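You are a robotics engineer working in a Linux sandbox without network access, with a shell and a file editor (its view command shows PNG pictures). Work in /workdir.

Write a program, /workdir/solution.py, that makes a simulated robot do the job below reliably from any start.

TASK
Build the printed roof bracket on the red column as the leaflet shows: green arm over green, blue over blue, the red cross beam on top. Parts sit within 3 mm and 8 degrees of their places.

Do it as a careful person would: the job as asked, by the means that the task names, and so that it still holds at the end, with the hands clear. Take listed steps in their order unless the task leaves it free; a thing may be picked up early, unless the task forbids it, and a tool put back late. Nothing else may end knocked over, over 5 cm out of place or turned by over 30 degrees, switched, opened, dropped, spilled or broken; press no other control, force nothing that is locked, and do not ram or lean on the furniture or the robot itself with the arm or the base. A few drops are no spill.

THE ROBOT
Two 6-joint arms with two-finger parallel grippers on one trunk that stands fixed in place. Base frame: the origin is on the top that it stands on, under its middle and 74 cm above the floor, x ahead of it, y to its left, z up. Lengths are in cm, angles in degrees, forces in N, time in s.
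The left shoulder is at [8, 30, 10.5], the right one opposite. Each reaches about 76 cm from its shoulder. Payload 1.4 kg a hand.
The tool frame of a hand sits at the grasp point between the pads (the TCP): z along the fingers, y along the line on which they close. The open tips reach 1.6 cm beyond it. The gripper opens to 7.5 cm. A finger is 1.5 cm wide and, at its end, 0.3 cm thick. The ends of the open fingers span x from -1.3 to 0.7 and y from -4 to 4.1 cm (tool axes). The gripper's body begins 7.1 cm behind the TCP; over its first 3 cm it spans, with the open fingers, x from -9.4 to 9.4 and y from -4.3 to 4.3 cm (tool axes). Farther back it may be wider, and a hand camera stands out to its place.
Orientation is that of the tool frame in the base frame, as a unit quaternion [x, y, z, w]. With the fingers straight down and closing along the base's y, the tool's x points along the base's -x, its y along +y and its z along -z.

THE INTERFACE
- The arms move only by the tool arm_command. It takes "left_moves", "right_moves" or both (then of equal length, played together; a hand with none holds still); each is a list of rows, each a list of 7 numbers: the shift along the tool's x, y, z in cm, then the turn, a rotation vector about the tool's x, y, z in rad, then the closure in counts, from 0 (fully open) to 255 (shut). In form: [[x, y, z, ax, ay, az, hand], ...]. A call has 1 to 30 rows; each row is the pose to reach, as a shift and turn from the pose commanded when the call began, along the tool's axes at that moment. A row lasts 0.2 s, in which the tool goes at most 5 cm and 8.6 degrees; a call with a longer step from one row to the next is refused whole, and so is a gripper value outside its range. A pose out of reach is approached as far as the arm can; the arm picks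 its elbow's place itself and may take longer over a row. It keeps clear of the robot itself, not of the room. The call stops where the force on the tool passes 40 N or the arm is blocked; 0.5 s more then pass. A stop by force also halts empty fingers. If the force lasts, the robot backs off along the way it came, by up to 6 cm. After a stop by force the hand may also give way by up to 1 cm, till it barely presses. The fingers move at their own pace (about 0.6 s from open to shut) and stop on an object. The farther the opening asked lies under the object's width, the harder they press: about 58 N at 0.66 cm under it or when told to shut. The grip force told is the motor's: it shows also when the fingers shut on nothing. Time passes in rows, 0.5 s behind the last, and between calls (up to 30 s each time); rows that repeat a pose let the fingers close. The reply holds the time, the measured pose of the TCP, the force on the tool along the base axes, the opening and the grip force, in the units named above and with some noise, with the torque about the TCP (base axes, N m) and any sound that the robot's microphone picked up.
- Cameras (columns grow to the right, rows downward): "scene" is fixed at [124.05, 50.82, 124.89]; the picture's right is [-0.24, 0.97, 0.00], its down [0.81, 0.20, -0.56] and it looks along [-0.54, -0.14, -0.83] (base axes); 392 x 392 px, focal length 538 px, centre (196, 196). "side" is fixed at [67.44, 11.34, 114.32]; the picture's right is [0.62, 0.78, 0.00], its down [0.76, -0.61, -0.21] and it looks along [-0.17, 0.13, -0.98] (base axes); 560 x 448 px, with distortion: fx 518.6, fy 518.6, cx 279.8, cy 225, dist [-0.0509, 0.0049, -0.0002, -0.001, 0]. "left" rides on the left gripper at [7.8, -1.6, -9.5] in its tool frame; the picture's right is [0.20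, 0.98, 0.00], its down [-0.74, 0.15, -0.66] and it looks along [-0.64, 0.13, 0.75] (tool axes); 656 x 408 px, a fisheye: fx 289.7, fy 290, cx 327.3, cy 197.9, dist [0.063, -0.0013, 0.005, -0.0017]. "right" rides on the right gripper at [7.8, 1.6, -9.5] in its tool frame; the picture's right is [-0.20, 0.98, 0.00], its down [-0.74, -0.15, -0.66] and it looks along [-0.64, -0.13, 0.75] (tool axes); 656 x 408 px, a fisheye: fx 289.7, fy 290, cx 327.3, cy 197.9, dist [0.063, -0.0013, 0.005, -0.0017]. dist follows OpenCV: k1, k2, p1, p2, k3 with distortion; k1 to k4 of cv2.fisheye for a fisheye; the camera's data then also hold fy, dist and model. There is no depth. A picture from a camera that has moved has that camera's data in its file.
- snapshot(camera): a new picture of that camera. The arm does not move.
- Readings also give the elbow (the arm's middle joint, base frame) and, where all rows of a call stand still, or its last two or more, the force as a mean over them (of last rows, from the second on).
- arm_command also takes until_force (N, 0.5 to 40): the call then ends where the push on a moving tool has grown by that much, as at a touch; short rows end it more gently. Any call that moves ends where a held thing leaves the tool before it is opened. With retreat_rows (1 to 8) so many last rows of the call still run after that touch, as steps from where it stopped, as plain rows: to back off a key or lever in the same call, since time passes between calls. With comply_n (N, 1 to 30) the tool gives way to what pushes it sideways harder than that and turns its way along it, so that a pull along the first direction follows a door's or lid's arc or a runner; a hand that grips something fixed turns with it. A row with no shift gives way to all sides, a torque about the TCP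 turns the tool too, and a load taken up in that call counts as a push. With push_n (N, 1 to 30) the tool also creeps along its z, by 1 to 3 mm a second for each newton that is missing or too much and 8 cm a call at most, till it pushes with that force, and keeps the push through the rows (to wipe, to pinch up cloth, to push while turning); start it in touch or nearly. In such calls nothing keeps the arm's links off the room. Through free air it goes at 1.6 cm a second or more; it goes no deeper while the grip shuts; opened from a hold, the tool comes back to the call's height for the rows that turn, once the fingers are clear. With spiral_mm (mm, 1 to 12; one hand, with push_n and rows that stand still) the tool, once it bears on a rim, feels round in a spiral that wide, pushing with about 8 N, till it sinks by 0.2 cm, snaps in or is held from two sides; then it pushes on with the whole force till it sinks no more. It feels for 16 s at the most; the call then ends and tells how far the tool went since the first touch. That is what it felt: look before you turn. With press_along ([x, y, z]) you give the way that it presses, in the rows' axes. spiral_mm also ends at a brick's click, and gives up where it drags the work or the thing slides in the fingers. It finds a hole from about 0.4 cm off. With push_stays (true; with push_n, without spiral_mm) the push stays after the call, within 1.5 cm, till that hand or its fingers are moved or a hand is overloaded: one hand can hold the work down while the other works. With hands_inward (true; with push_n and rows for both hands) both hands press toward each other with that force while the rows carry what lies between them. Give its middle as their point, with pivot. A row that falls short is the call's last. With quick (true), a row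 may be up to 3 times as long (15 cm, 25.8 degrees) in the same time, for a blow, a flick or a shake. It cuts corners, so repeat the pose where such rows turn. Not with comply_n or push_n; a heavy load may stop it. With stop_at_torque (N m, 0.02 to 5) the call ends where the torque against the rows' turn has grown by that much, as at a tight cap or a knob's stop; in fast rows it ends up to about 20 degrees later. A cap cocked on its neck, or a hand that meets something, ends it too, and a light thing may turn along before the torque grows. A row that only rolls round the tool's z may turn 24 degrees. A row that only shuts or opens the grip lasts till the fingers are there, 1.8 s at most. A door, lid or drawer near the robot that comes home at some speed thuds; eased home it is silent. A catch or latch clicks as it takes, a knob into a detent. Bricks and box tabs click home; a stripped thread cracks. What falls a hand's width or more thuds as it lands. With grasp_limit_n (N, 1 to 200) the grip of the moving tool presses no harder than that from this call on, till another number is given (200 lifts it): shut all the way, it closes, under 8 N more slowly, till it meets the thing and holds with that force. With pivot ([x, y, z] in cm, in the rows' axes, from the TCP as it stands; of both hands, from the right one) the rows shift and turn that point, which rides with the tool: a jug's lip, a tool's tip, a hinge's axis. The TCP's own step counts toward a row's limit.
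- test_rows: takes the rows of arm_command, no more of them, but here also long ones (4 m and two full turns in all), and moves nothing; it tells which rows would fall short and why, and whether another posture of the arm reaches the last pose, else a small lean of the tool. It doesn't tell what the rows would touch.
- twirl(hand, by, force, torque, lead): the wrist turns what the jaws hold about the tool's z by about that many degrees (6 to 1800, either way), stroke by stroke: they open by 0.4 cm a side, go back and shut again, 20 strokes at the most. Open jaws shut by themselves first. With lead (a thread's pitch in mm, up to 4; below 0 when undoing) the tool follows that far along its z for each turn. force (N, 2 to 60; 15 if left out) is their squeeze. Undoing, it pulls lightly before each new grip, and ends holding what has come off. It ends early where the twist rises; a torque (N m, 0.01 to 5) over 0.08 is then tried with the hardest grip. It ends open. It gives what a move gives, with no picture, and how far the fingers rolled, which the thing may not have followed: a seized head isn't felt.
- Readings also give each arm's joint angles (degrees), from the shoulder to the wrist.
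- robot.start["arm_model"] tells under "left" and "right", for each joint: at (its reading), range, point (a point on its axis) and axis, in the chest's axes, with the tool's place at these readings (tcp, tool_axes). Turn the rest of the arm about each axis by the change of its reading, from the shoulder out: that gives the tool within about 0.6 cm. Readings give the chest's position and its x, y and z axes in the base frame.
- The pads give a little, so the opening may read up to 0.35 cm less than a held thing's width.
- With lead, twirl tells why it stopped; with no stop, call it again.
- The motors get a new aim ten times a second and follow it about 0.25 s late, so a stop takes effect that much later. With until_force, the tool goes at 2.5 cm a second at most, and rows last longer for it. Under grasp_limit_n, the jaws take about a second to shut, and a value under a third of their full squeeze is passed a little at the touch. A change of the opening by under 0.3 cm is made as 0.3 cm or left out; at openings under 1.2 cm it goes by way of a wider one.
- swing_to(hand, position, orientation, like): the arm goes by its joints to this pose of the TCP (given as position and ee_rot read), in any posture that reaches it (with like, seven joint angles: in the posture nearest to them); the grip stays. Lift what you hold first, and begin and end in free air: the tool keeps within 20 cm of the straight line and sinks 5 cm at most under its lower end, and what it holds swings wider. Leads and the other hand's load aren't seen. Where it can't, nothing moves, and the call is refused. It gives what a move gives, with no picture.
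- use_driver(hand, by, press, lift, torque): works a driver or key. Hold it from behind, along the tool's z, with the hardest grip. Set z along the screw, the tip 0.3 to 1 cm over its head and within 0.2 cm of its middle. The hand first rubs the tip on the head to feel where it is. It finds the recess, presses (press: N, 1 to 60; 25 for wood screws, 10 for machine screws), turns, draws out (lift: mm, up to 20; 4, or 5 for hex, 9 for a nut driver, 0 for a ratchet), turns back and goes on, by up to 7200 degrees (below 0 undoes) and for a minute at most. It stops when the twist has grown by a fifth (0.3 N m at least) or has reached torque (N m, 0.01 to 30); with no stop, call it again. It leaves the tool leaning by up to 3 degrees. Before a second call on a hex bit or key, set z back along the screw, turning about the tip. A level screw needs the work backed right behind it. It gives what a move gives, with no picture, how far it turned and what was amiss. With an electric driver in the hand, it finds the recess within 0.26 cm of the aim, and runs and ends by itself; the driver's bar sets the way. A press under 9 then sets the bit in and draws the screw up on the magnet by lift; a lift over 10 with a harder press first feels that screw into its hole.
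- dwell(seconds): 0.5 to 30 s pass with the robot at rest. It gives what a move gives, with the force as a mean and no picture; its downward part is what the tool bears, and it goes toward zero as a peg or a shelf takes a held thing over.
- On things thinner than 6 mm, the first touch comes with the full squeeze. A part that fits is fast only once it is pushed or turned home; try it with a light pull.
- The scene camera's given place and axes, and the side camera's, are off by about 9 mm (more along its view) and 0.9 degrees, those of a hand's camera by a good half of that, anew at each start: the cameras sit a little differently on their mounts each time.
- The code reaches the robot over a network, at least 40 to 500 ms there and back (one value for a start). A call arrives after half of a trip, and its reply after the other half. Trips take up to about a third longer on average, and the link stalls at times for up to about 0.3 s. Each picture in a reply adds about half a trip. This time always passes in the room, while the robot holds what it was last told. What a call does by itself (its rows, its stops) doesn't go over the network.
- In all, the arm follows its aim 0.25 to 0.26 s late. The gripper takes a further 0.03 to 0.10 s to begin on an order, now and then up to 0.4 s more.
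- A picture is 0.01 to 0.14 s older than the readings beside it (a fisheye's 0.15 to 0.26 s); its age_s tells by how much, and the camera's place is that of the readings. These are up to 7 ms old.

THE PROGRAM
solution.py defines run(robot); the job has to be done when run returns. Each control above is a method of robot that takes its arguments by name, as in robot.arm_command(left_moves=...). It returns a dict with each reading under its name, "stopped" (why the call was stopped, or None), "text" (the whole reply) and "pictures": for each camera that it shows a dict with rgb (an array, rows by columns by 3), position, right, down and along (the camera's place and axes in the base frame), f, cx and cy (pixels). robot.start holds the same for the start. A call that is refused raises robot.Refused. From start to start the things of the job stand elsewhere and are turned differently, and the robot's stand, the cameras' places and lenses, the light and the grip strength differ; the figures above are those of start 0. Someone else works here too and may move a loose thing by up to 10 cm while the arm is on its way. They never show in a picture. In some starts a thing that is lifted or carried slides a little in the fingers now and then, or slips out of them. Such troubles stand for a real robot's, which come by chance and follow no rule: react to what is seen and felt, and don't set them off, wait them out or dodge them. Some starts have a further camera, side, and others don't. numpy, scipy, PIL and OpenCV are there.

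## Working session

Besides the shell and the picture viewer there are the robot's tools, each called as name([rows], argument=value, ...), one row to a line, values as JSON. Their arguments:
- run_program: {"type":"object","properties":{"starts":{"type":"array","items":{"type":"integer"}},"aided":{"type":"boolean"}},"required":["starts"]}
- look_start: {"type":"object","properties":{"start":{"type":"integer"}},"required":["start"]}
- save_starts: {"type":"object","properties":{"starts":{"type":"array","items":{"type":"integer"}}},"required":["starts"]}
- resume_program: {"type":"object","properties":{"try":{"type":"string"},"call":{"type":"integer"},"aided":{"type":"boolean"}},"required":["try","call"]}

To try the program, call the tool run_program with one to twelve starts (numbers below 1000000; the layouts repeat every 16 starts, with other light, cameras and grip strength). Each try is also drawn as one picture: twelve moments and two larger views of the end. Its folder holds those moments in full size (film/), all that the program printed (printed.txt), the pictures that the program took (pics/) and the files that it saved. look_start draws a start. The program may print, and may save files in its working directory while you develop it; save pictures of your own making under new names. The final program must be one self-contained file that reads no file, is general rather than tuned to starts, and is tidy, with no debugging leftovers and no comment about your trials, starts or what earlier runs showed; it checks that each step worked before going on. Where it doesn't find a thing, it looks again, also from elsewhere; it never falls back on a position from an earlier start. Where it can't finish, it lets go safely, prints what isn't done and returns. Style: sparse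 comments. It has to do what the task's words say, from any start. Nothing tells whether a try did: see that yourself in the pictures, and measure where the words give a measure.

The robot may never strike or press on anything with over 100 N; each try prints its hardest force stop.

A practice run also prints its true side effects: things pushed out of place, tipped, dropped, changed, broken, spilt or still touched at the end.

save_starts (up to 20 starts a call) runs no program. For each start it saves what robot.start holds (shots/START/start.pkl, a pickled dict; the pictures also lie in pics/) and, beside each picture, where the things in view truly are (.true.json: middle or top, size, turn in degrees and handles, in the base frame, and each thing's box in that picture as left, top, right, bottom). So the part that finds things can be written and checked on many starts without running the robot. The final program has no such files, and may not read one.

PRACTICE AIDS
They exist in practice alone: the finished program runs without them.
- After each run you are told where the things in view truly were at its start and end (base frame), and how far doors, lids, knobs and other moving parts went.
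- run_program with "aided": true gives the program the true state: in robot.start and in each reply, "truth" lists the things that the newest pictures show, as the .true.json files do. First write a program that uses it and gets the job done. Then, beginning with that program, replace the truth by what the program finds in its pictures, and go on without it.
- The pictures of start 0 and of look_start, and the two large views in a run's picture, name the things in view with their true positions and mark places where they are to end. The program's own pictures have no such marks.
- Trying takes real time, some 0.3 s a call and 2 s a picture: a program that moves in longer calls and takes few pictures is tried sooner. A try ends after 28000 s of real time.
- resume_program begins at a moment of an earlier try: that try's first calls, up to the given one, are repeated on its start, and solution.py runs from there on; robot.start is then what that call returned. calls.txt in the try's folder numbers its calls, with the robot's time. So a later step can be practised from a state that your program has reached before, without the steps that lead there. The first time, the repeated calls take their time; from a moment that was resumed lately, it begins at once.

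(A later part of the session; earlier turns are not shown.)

run_program(starts=[21,25,30,23,19,17,26,28,29,18], aided=true)

```text
start 21: the program ran to its end; ended at 1346 s after 745 calls; force stops 0; side effects: none; picture: runs/017_start21/film.png
truly, at the start (base frame, cm): column base middle [45.6, 34.1, 4.1], turned 46.0 degrees; cap block middle [26.8, 6.7, 1.5], turned 153.0 degrees; short green arm middle [21.0, 29.0, 1.6], turned -145.0 degrees; short blue arm middle [19.9, -2.7, 1.6], turned 20.0 degrees; bearing block middle [46.0, 14.6, 1.1], turned 81.0 degrees; bearing block middle [34.7, 38.4, 1.1], turned 43.0 degrees; bearing block middle [41.1, 20.2, 1.1], turned 59.0 degrees; bearing block middle [53.0, 22.3, 1.1], turned -65.0 degrees; long green arm middle [25.5, 26.0, 1.6], turned 48.0 degrees; long blue arm middle [27.4, 21.0, 1.6], turned 43.0 degrees; bearing block middle [43.1, 9.2, 1.1], turned 163.0 degrees; bearing block middle [80.6, 43.2, 1.1], turned 7.0 degrees; bearing block middle [76.0, 36.1, 1.1], turned -161.0 degrees; bearing block middle [72.4, 29.8, 1.1], turned 81.0 degrees; cross beam middle [59.4, 51.6, 1.0], turned 90.0 degrees; leaflet middle [27.5, 56.7, 13.3], turned 45.0 degrees
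truly, at the end (base frame, cm): column base middle [45.5, 34.0, 4.1], turned 46.0 degrees; cap block middle [45.5, 34.1, 8.7], turned -133.0 degrees; short green arm middle [45.5, 34.1, 10.6], turned -133.0 degrees; short blue arm middle [45.5, 34.0, 10.6], turned -43.0 degrees; bearing block middle [42.0, 37.3, 12.5], turned -43.0 degrees; bearing block middle [39.2, 40.0, 16.0], turned 136.0 degrees; bearing block middle [48.9, 37.6, 12.5], turned 47.0 degrees; bearing block middle [49.0, 30.7, 12.5], turned -43.0 degrees; long green arm middle [45.6, 34.0, 14.1], turned 47.0 degrees; long blue arm middle [45.6, 33.9, 14.1], turned -43.0 degrees; bearing block middle [51.6, 40.4, 16.0], turned -133.0 degrees; bearing block middle [39.5, 27.6, 16.0], turned 47.0 degrees; bearing block middle [42.3, 30.6, 12.5], turned -133.0 degrees; bearing block middle [51.9, 27.9, 16.0], turned 136.0 degrees; cross beam middle [45.5, 34.0, 17.2], turned 136.0 degrees; leaflet middle [27.3, 56.7, 13.3], turned 45.0 degrees
the bracket stands
calls 745 looks 148 sim 1346 cpu 92 real 1410

start 25: the program ran to its end; ended at 796 s after 509 calls; force stops 0; side effects: none; picture: runs/017_start25/film.png
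truly, at the start (base frame, cm): column base middle [48.1, 30.7, 4.1], turned 40.0 degrees; cap block middle [15.2, 6.0, 1.5], turned 108.0 degrees; short green arm middle [28.8, 31.0, 1.6], turned -130.0 degrees; short blue arm middle [16.2, 22.0, 1.6], turned -147.0 degrees; bearing block middle [50.5, 5.6, 1.1], turned -130.0 degrees; bearing block middle [26.7, -3.6, 1.1], turned -51.0 degrees; bearing block middle [43.9, -1.5, 1.1], turned -61.0 degrees; bearing block middle [37.4, -3.1, 1.1], turned -180.0 degrees; long green arm middle [25.8, 19.4, 1.6], turned 45.0 degrees; long blue arm middle [32.1, 9.8, 1.6], turned -171.0 degrees; bearing block middle [55.2, 19.6, 1.1], turned 9.0 degrees; bearing block middle [43.0, 15.8, 1.1], turned -132.0 degrees; bearing block middle [69.9, 25.9, 1.1], turned -162.0 degrees; bearing block middle [81.0, 38.5, 1.1], turned -174.0 degrees; cross beam middle [63.4, 50.3, 1.0], turned -28.0 degrees; leaflet middle [28.6, 54.3, 13.3], turned 50.0 degrees
truly, at the end (base frame, cm): column base middle [48.1, 30.7, 4.1], turned 40.0 degrees; cap block middle [48.1, 30.7, 8.7], turned -51.0 degrees; short green arm middle [48.1, 30.8, 10.6], turned -140.0 degrees; short blue arm middle [48.1, 30.8, 10.6], turned -50.0 degrees; bearing block middle [42.6, 37.5, 16.0], turned 130.0 degrees; bearing block middle [51.2, 27.1, 12.5], turned -50.0 degrees; bearing block middle [53.9, 24.0, 16.1], turned -51.0 degrees; bearing block middle [55.0, 36.4, 16.0], turned -140.0 degrees; long green arm middle [48.2, 30.8, 14.2], turned 40.0 degrees; long blue arm middle [48.2, 30.7, 14.1], turned 130.0 degrees; bearing block middle [45.1, 34.5, 12.5], turned 130.0 degrees; bearing block middle [44.5, 27.7, 12.5], turned -140.0 degrees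; bearing block middle [51.9, 33.8, 12.5], turned -140.0 degrees; bearing block middle [81.0, 38.5, 1.1], turned -174.0 degrees; cross beam middle [59.2, 46.5, 1.0], turned -88.0 degrees; leaflet middle [28.6, 54.3, 13.3], turned 50.0 degrees
no way to bring a block to its place
no way to bring a block to its place
no way to bring a block to its place
no way to bring a block to its place
no way to bring a block to its place
no way to bring a block to its place
no way to bring a block to its place
no way to bring a block to its place
no way to bring a block to its place
no way to bring a block to its place
no way to bring a block to its place
no way to bring a block to its place
no way to bring a block to its place
no way to bring a block to its place
no way to bring a block to its place
no way to bring a block to its place
no way to bring a block to its place
no way to bring a block to its place
no way to bring a block to its place
no way to bring a block to its place
no way to bring a block to its place
no way to bring a block to its place
no way to bring a block to its place
no way to bring a block to its place
no way to bring a block to its place
giving up: too many setbacks
not built in: block, cross beam
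calls 509 looks 89 sim 796 cpu 89 real 949

start 30: the program ran to its end; ended at 1019 s after 659 calls; force stops 0; side effects: none; picture: runs/017_start30/film.png
truly, at the start (base frame, cm): column base middle [45.6, 26.9, 4.1], turned 48.0 degrees; cap block middle [15.6, -4.4, 1.5], turned 103.0 degrees; short green arm middle [30.7, 13.3, 1.6], turned -152.0 degrees; short blue arm middle [46.5, 7.8, 1.6], turned 141.0 degrees; bearing block middle [34.8, 3.3, 1.1], turned -132.0 degrees; bearing block middle [19.4, 3.8, 1.1], turned -112.0 degrees; bearing block middle [37.3, -3.3, 1.1], turned 152.0 degrees; bearing block middle [56.5, 8.1, 1.1], turned -75.0 degrees; long green arm middle [23.1, 23.5, 1.6], turned 50.0 degrees; long blue arm middle [25.6, 19.5, 1.6], turned 45.0 degrees; bearing block middle [67.9, 25.0, 1.1], turned 163.0 degrees; bearing block middle [65.4, 18.9, 1.1], turned -26.0 degrees; bearing block middle [52.0, 15.4, 1.1], turned 73.0 degrees; bearing block middle [79.5, 36.6, 1.1], turned -41.0 degrees; cross beam middle [60.3, 44.6, 1.0], turned 91.0 degrees; leaflet middle [31.1, 53.5, 13.3], turned 46.0 degrees
truly, at the end (base frame, cm): column base middle [45.6, 26.9, 4.1], turned 48.0 degrees; cap block middle [45.6, 26.8, 8.7], turned -132.0 degrees; short green arm middle [45.6, 26.8, 10.6], turned -132.0 degrees; short blue arm middle [45.6, 26.8, 10.6], turned 138.0 degrees; bearing block middle [49.2, 23.6, 12.5], turned -42.0 degrees; bearing block middle [42.4, 23.3, 12.5], turned -132.0 degrees; bearing block middle [52.2, 20.9, 16.0], turned -42.0 degrees; bearing block middle [39.1, 32.7, 16.0], turned -42.0 degrees; long green arm middle [45.7, 26.8, 14.1], turned 48.0 degrees; long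 blue arm middle [45.7, 26.8, 14.1], turned -42.0 degrees; bearing block middle [42.1, 30.0, 12.5], turned -42.0 degrees; bearing block middle [48.8, 30.4, 12.5], turned 48.0 degrees; bearing block middle [51.5, 33.4, 16.0], turned 48.0 degrees; bearing block middle [39.8, 20.3, 16.0], turned 48.0 degrees; cross beam middle [45.6, 26.8, 17.2], turned 138.0 degrees; leaflet middle [31.1, 53.5, 13.3], turned 46.0 degrees
the bracket stands
calls 659 looks 125 sim 1019 cpu 84 real 1171

start 23: the program ran to its end; ended at 949 s after 618 calls; force stops 0; side effects: none; picture: runs/017_start23/film.png
truly, at the start (base frame, cm): column base middle [48.7, 39.4, 4.1], turned 46.0 degrees; cap block middle [27.4, -3.7, 1.5], turned 159.0 degrees; short green arm middle [46.1, 5.8, 1.6], turned 31.0 degrees; short blue arm middle [38.9, 10.9, 1.6], turned 76.0 degrees; bearing block middle [54.7, 19.6, 1.1], turned -46.0 degrees; bearing block middle [28.1, 14.8, 1.1], turned 60.0 degrees; bearing block middle [33.4, 38.1, 1.1], turned -135.0 degrees; bearing block middle [32.2, 18.8, 1.1], turned -54.0 degrees; long green arm middle [25.8, 26.5, 1.6], turned 45.0 degrees; long blue arm middle [28.4, 23.4, 1.6], turned 43.0 degrees; bearing block middle [61.4, 21.7, 1.1], turned -55.0 degrees; bearing block middle [49.8, 17.7, 1.1], turned 44.0 degrees; bearing block middle [61.5, 30.9, 1.1], turned -153.0 degrees; bearing block middle [74.9, 36.1, 1.1], turned -6.0 degrees; cross beam middle [65.8, 56.3, 1.0], turned 21.0 degrees; leaflet middle [31.1, 62.5, 13.3], turned 45.0 degrees
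truly, at the end (base frame, cm): column base middle [48.7, 39.4, 4.1], turned 46.0 degrees; cap block middle [48.7, 39.4, 8.7], turned -134.0 degrees; short green arm middle [48.7, 39.4, 10.6], turned 46.0 degrees; short blue arm middle [48.7, 39.3, 10.6], turned 136.0 degrees; bearing block middle [55.1, 33.3, 16.0], turned -44.0 degrees; bearing block middle [52.0, 42.8, 12.5], turned 46.0 degrees; bearing block middle [42.4, 45.5, 16.0], turned 136.0 degrees; bearing block middle [45.4, 35.9, 12.5], turned 46.0 degrees; long green arm middle [48.8, 39.4, 14.1], turned 46.0 degrees; long blue arm middle [48.8, 39.4, 14.1], turned -44.0 degrees; bearing block middle [52.2, 36.1, 12.5], turned -44.0 degrees; bearing block middle [54.9, 45.7, 16.0], turned 46.0 degrees; bearing block middle [42.8, 33.0, 16.0], turned -134.0 degrees; bearing block middle [45.3, 42.7, 12.5], turned -44.0 degrees; cross beam middle [48.8, 39.3, 17.2], turned 46.0 degrees; leaflet middle [31.1, 62.5, 13.3], turned 45.0 degrees
the cap does not show where it was
the bracket stands
calls 618 looks 121 sim 948 cpu 67 real 1106

start 19: the program ran to its end; ended at 1041 s after 613 calls; force stops 0; side effects: none; picture: runs/017_start19/film.png
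truly, at the start (base frame, cm): column base middle [32.6, -34.5, 4.1], turned -47.0 degrees; cap block middle [-0.1, -12.4, 1.5], turned 157.0 degrees; short green arm middle [23.7, -0.2, 1.6], turned -146.0 degrees; short blue arm middle [18.1, -19.3, 1.6], turned -47.0 degrees; bearing block middle [24.1, -9.7, 1.1], turned -109.0 degrees; bearing block middle [18.6, -29.7, 1.1], turned -48.0 degrees; bearing block middle [21.1, -40.2, 1.1], turned 172.0 degrees; bearing block middle [24.9, -52.0, 1.1], turned -94.0 degrees; long green arm middle [36.1, -18.8, 1.6], turned -40.0 degrees; long blue arm middle [22.5, -17.3, 1.6], turned -44.0 degrees; bearing block middle [15.5, -35.1, 1.1], turned -132.0 degrees; bearing block middle [56.2, -70.0, 1.1], turned -151.0 degrees; bearing block middle [38.9, -60.8, 1.1], turned 108.0 degrees; bearing block middle [31.7, -55.2, 1.1], turned 79.0 degrees; cross beam middle [52.6, -47.3, 1.0], turned 9.0 degrees; leaflet middle [56.5, -10.9, 13.3], turned -43.0 degrees
truly, at the end (base frame, cm): column base middle [32.6, -34.5, 4.1], turned -47.0 degrees; cap block middle [32.6, -34.5, 8.7], turned -48.0 degrees; short green arm middle [32.7, -34.5, 10.6], turned -137.0 degrees; short blue arm middle [32.7, -34.5, 10.6], turned -47.0 degrees; bearing block middle [38.8, -40.9, 16.0], turned 133.0 degrees; bearing block middle [29.5, -31.0, 12.5], turned -47.0 degrees; bearing block middle [29.2, -37.8, 12.5], turned 43.0 degrees; bearing block middle [26.4, -40.5, 16.0], turned -137.0 degrees; long green arm middle [32.8, -34.5, 14.1], turned 43.0 degrees; long blue arm middle [32.8, -34.5, 14.1], turned -47.0 degrees; bearing block middle [36.2, -31.2, 12.5], turned 43.0 degrees; bearing block middle [26.8, -28.1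, 16.0], turned -47.0 degrees; bearing block middle [39.2, -28.5, 16.0], turned -137.0 degrees; bearing block middle [36.0, -38.0, 12.4], turned 133.0 degrees; cross beam middle [32.8, -34.5, 17.2], turned 43.0 degrees; leaflet middle [56.5, -10.9, 13.3], turned -43.0 degrees
right hand out of reach, approached as far as the arm can
the short green arm cannot be put there as it is held
the short green arm cannot be put there as it is held
the bracket stands
calls 613 looks 115 sim 1041 cpu 66 real 1169

start 17: the program ran to its end; ended at 1203 s after 693 calls; force stops 0; side effects: none; picture: runs/017_start17/film.png
truly, at the start (base frame, cm): column base middle [44.8, 28.0, 4.1], turned 48.0 degrees; cap block middle [21.2, -3.0, 1.5], turned 172.0 degrees; short green arm middle [36.7, 10.6, 1.6], turned -144.0 degrees; short blue arm middle [44.3, 5.4, 1.6], turned 24.0 degrees; bearing block middle [31.5, 0.6, 1.1], turned -105.0 degrees; bearing block middle [58.6, 10.9, 1.1], turned 137.0 degrees; bearing block middle [50.8, 2.0, 1.1], turned -176.0 degrees; bearing block middle [37.6, 41.2, 1.1], turned -94.0 degrees; long green arm middle [26.9, 14.7, 1.6], turned -132.0 degrees; long blue arm middle [25.9, 27.7, 1.6], turned 46.0 degrees; bearing block middle [57.5, 19.7, 1.1], turned 138.0 degrees; bearing block middle [63.6, 21.2, 1.1], turned -38.0 degrees; bearing block middle [50.3, 13.2, 1.1], turned 141.0 degrees; bearing block middle [75.0, 29.9, 1.1], turned -57.0 degrees; cross beam middle [61.5, 46.6, 1.0], turned 95.0 degrees; leaflet middle [27.1, 54.7, 13.3], turned 41.0 degrees
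truly, at the end (base frame, cm): column base middle [44.7, 27.9, 4.1], turned 48.0 degrees; cap block middle [44.7, 28.0, 8.7], turned -132.0 degrees; short green arm middle [44.7, 28.0, 10.6], turned -133.0 degrees; short blue arm middle [44.7, 27.9, 10.6], turned -42.0 degrees; bearing block middle [48.3, 24.7, 12.5], turned -42.0 degrees; bearing block middle [50.7, 34.5, 16.0], turned 48.0 degrees; bearing block middle [38.7, 21.6, 16.0], turned -132.0 degrees; bearing block middle [41.5, 24.5, 12.5], turned -133.0 degrees; long green arm middle [44.7, 28.0, 14.1], turned -132.0 degrees; long blue arm middle [44.7, 28.0, 14.1], turned -42.0 degrees; bearing block middle [48.0, 31.5, 12.5], turned 47.0 degrees; bearing block middle [51.2, 22.1, 16.0], turned -42.0 degrees; bearing block middle [41.2, 31.2, 12.5], turned 138.0 degrees; bearing block middle [38.3, 34.0, 16.0], turned 138.0 degrees; cross beam middle [44.7, 28.1, 17.2], turned 48.0 degrees; leaflet middle [27.1, 54.7, 13.3], turned 41.0 degrees
the block cannot be put there as it is held
the short green arm cannot be put there as it is held
the short blue arm cannot be put there as it is held
the long blue arm cannot be put there as it is held
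the bracket stands
calls 693 looks 134 sim 1202 cpu 81 real 1358

start 26: the program ran to its end; ended at 878 s after 607 calls; force stops 0; side effects: none; picture: runs/017_start26/film.png
truly, at the start (base frame, cm): column base middle [47.6, -33.8, 4.1], turned -142.0 degrees; cap block middle [2.0, -15.3, 1.5], turned 150.0 degrees; short green arm middle [29.3, -41.5, 1.6], turned -35.0 degrees; short blue arm middle [24.9, -31.7, 1.6], turned 35.0 degrees; bearing block middle [23.3, -46.5, 1.1], turned -150.0 degrees; bearing block middle [33.7, -37.8, 1.1], turned 4.0 degrees; bearing block middle [52.5, -48.8, 1.1], turned 173.0 degrees; bearing block middle [33.6, -59.6, 1.1], turned 34.0 degrees; long green arm middle [34.4, -13.4, 1.6], turned -36.0 degrees; long blue arm middle [18.1, -14.2, 1.6], turned -73.0 degrees; bearing block middle [15.1, -33.4, 1.1], turned 36.0 degrees; bearing block middle [41.2, -52.4, 1.1], turned 10.0 degrees; bearing block middle [33.0, -51.9, 1.1], turned 168.0 degrees; bearing block middle [43.4, -66.2, 1.1], turned -102.0 degrees; cross beam middle [66.2, -63.1, 1.0], turned 68.0 degrees
truly, at the end (base frame, cm): column base middle [47.6, -33.8, 4.1], turned -142.0 degrees; cap block middle [47.6, -33.8, 8.7], turned 38.0 degrees; short green arm middle [47.6, -33.8, 10.6], turned 38.0 degrees; short blue arm middle [47.6, -33.9, 10.6], turned -51.0 degrees; bearing block middle [50.6, -37.6, 12.4], turned 129.0 degrees; bearing block middle [44.7, -30.1, 12.5], turned -52.0 degrees; bearing block middle [42.3, -27.0, 16.0], turned 128.0 degrees; bearing block middle [51.4, -30.9, 12.5], turned 38.0 degrees; long green arm middle [47.7, -33.9, 14.1], turned 38.0 degrees; long blue arm middle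 [47.7, -33.9, 14.1], turned 128.0 degrees; bearing block middle [40.8, -39.3, 16.0], turned -142.0 degrees; bearing block middle [43.9, -36.8, 12.5], turned 38.0 degrees; bearing block middle [54.6, -28.4, 16.0], turned -142.0 degrees; bearing block middle [53.2, -40.8, 16.0], turned -52.0 degrees; cross beam middle [47.7, -33.9, 17.2], turned 128.0 degrees; leaflet middle [61.3, -14.0, 13.3], turned -50.0 degrees
the block does not go in
right hand out of reach, approached as far as the arm can
right hand out of reach, approached as far as the arm can
right hand out of reach, approached as far as the arm can
right hand out of reach, approached as far as the arm can
right hand out of reach, approached as far as the arm can
right hand out of reach, approached as far as the arm can
the bracket stands
calls 607 looks 106 sim 878 cpu 50 real 1050

start 28: the program ran to its end; ended at 1057 s after 596 calls; force stops 0; side effects: none; picture: runs/017_start28/film.png
truly, at the start (base frame, cm): column base middle [46.8, 33.9, 4.1], turned 40.0 degrees; cap block middle [24.8, 5.9, 1.5], turned 131.0 degrees; short green arm middle [30.5, -5.2, 1.6], turned 15.0 degrees; short blue arm middle [34.1, 15.8, 1.6], turned -134.0 degrees; bearing block middle [45.3, 9.7, 1.1], turned 162.0 degrees; bearing block middle [39.8, 6.6, 1.1], turned 60.0 degrees; bearing block middle [51.2, 12.0, 1.1], turned 166.0 degrees; bearing block middle [56.5, 17.4, 1.1], turned -17.0 degrees; long green arm middle [20.7, 25.5, 1.6], turned 66.0 degrees; long blue arm middle [30.9, 21.3, 1.6], turned 47.0 degrees; bearing block middle [43.9, 18.3, 1.1], turned 125.0 degrees; bearing block middle [62.7, 27.9, 1.1], turned -170.0 degrees; bearing block middle [50.4, 18.9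, 1.1], turned 40.0 degrees; bearing block middle [72.4, 35.7, 1.1], turned -42.0 degrees; cross beam middle [59.4, 51.6, 1.0], turned 90.0 degrees; leaflet middle [24.8, 55.9, 13.3], turned 41.0 degrees
truly, at the end (base frame, cm): column base middle [46.8, 33.9, 4.1], turned 40.0 degrees; cap block middle [46.8, 33.9, 8.7], turned -50.0 degrees; short green arm middle [46.9, 34.0, 10.6], turned 40.0 degrees; short blue arm middle [46.9, 34.0, 10.6], turned 130.0 degrees; bearing block middle [53.6, 39.7, 16.0], turned -140.0 degrees; bearing block middle [50.5, 37.1, 12.5], turned 40.0 degrees; bearing block middle [41.3, 40.8, 16.0], turned 130.0 degrees; bearing block middle [40.1, 28.5, 16.0], turned 40.0 degrees; long green arm middle [46.9, 34.1, 14.1], turned 40.0 degrees; long blue arm middle [46.9, 34.0, 14.1], turned -50.0 degrees; bearing block middle [52.5, 27.3, 16.0], turned 130.0 degrees; bearing block middle [43.2, 30.9, 12.5], turned -140.0 degrees; bearing block middle [43.8, 37.7, 12.5], turned -50.0 degrees; bearing block middle [50.0, 30.3, 12.5], turned -50.0 degrees; cross beam middle [46.8, 34.1, 17.2], turned 130.0 degrees; leaflet middle [24.8, 55.9, 13.3], turned 41.0 degrees
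the block lies otherwise than thought
no room for the fingers at the block
the block does not go in
the bracket stands
calls 596 looks 116 sim 1057 cpu 68 real 1189

start 29: the program ran to its end; ended at 895 s after 592 calls; force stops 0; side effects: none; picture: runs/017_start29/film.png
truly, at the start (base frame, cm): column base middle [40.9, -43.1, 4.1], turned -49.0 degrees; cap block middle [27.2, -47.9, 1.5], turned 80.0 degrees; short green arm middle [15.5, -11.4, 1.6], turned 20.0 degrees; short blue arm middle [24.7, -33.5, 1.6], turned -46.0 degrees; bearing block middle [17.0, -26.7, 1.1], turned 131.0 degrees; bearing block middle [18.3, -37.5, 1.1], turned -89.0 degrees; bearing block middle [43.7, -11.7, 1.1], turned 27.0 degrees; bearing block middle [44.9, -26.9, 1.1], turned -140.0 degrees; long green arm middle [23.9, -26.9, 1.6], turned -45.0 degrees; long blue arm middle [30.8, -24.0, 1.6], turned -38.0 degrees; bearing block middle [50.4, -66.7, 1.1], turned -15.0 degrees; bearing block middle [56.0, -73.0, 1.1], turned 158.0 degrees; bearing block middle [45.3, -58.0, 1.1], turned 150.0 degrees; bearing block middle [37.6, -60.0, 1.1], turned 14.0 degrees; cross beam middle [62.7, -51.6, 1.0], turned 47.0 degrees
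truly, at the end (base frame, cm): column base middle [40.9, -43.1, 4.1], turned -49.0 degrees; cap block middle [40.9, -43.1, 8.7], turned 130.0 degrees; short green arm middle [41.0, -43.1, 10.6], turned 41.0 degrees; short blue arm middle [41.0, -43.1, 10.6], turned -50.0 degrees; bearing block middle [37.9, -39.5, 12.5], turned 130.0 degrees; bearing block middle [37.4, -46.2, 12.5], turned -139.0 degrees; bearing block middle [47.7, -37.4, 16.0], turned -139.0 degrees; bearing block middle [35.3, -36.5, 16.0], turned 131.0 degrees; long green arm middle [41.1, -43.1, 14.1], turned 41.0 degrees; long blue arm middle [41.1, -43.2, 14.1], turned -49.0 degrees; bearing block middle [44.1, -46.7, 12.5], turned 131.0 degrees; bearing block middle [46.8, -49.8, 16.0], turned 131.0 degrees; bearing block middle [44.6, -40.0, 12.5], turned -139.0 degrees; bearing block middle [34.4, -48.9, 16.0], turned 41.0 degrees; cross beam middle [41.0, -43.2, 17.2], turned 41.0 degrees; leaflet middle [72.0, -27.0, 13.3], turned -49.0 degrees
the fingers did not get round the cross beam
the bracket stands
calls 592 looks 111 sim 894 cpu 61 real 1020

start 18: the program ran to its end; ended at 1187 s after 665 calls; force stops 0; side effects: none; picture: runs/017_start18/film.png
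truly, at the start (base frame, cm): column base middle [45.7, 33.9, 4.1], turned 45.0 degrees; cap block middle [17.4, 6.4, 1.5], turned 159.0 degrees; short green arm middle [35.1, 19.3, 1.6], turned 27.0 degrees; short blue arm middle [44.9, 12.8, 1.6], turned 22.0 degrees; bearing block middle [29.0, 6.8, 1.1], turned -37.0 degrees; bearing block middle [52.8, 22.3, 1.1], turned 56.0 degrees; bearing block middle [34.2, 3.3, 1.1], turned -78.0 degrees; bearing block middle [20.7, -2.8, 1.1], turned -121.0 degrees; long green arm middle [25.7, 29.1, 1.6], turned -128.0 degrees; long blue arm middle [29.7, 22.6, 1.6], turned 45.0 degrees; bearing block middle [65.2, 27.3, 1.1], turned -15.0 degrees; bearing block middle [80.3, 44.2, 1.1], turned -65.0 degrees; bearing block middle [73.2, 38.7, 1.1], turned 30.0 degrees; bearing block middle [74.6, 56.1, 1.1], turned 130.0 degrees; cross beam middle [59.9, 52.3, 1.0], turned 93.0 degrees; leaflet middle [28.1, 61.1, 13.3], turned 51.0 degrees
truly, at the end (base frame, cm): column base middle [45.6, 33.8, 4.1], turned 45.0 degrees; cap block middle [45.6, 33.8, 8.7], turned -45.0 degrees; short green arm middle [45.7, 33.8, 10.6], turned 45.0 degrees; short blue arm middle [45.7, 33.8, 10.6], turned -45.0 degrees; bearing block middle [52.0, 40.1, 16.0], turned 45.0 degrees; bearing block middle [42.3, 37.2, 12.5], turned -45.0 degrees; bearing block middle [42.3, 30.4, 12.5], turned 45.0 degrees; bearing block middle [49.1, 30.5, 12.5], turned -45.0 degrees; long green arm middle [45.8, 33.9, 14.2], turned -135.0 degrees; long blue arm middle [45.7, 33.9, 14.2], turned -45.0 degrees; bearing block middle [39.5, 40.1, 16.1], turned -45.0 degrees; bearing block middle [81.7, 44.7, 1.1], turned -68.0 degrees; bearing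 block middle [49.1, 37.2, 12.5], turned -135.0 degrees; bearing block middle [52.0, 27.7, 16.1], turned 135.0 degrees; cross beam middle [19.8, 6.7, 1.0], turned 47.0 degrees; leaflet middle [28.0, 61.4, 13.3], turned 52.0 degrees
the block lies otherwise than thought
the cap does not go in
no way to bring a block to its place
no way to bring a block to its place
no way to bring a block to its place
no way to bring a block to its place
no way to bring a block to its place
no way to bring a block to its place
no way to bring a block to its place
no way to bring a block to its place
no way to bring a block to its place
no way to bring a block to its place
no way to bring a block to its place
no way to bring a block to its place
no way to bring a block to its place
no way to bring a block to its place
no way to bring a block to its place
no way to bring a block to its place
no way to bring a block to its place
no way to bring a block to its place
no way to bring a block to its place
no way to bring a block to its place
no way to bring a block to its place
no way to bring a block to its place
no way to bring a block to its place
no way to bring a block to its place
no way to bring a block to its place
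giving up: too many setbacks
not built in: block, cross beam
calls 665 looks 126 sim 1187 cpu 120 real 1280
```

```bash
cd /workdir && wc -l s/*.py && ls runs | tail -30
```

```text
   309 s/a_geometry.py
   318 s/b_vision.py
   417 s/c_scene.py
   290 s/d_room.py
    83 s/e_arm.py
   342 s/f_hand.py
   458 s/g_job.py
    79 s/z_dev.py
  2296 total
014_start4
014_start5
014_start6
014_start7
014_start8
014_start9
015_start0
015_start14
015_start15
015_start3
015_start5
015_start6
015_start7
015_start9
016_start14
016_start2
016_start4
016_start5
016_start7
016_start9
017_start17
017_start18
017_start19
017_start21
017_start23
017_start25
017_start26
017_start28
017_start29
017_start30
```

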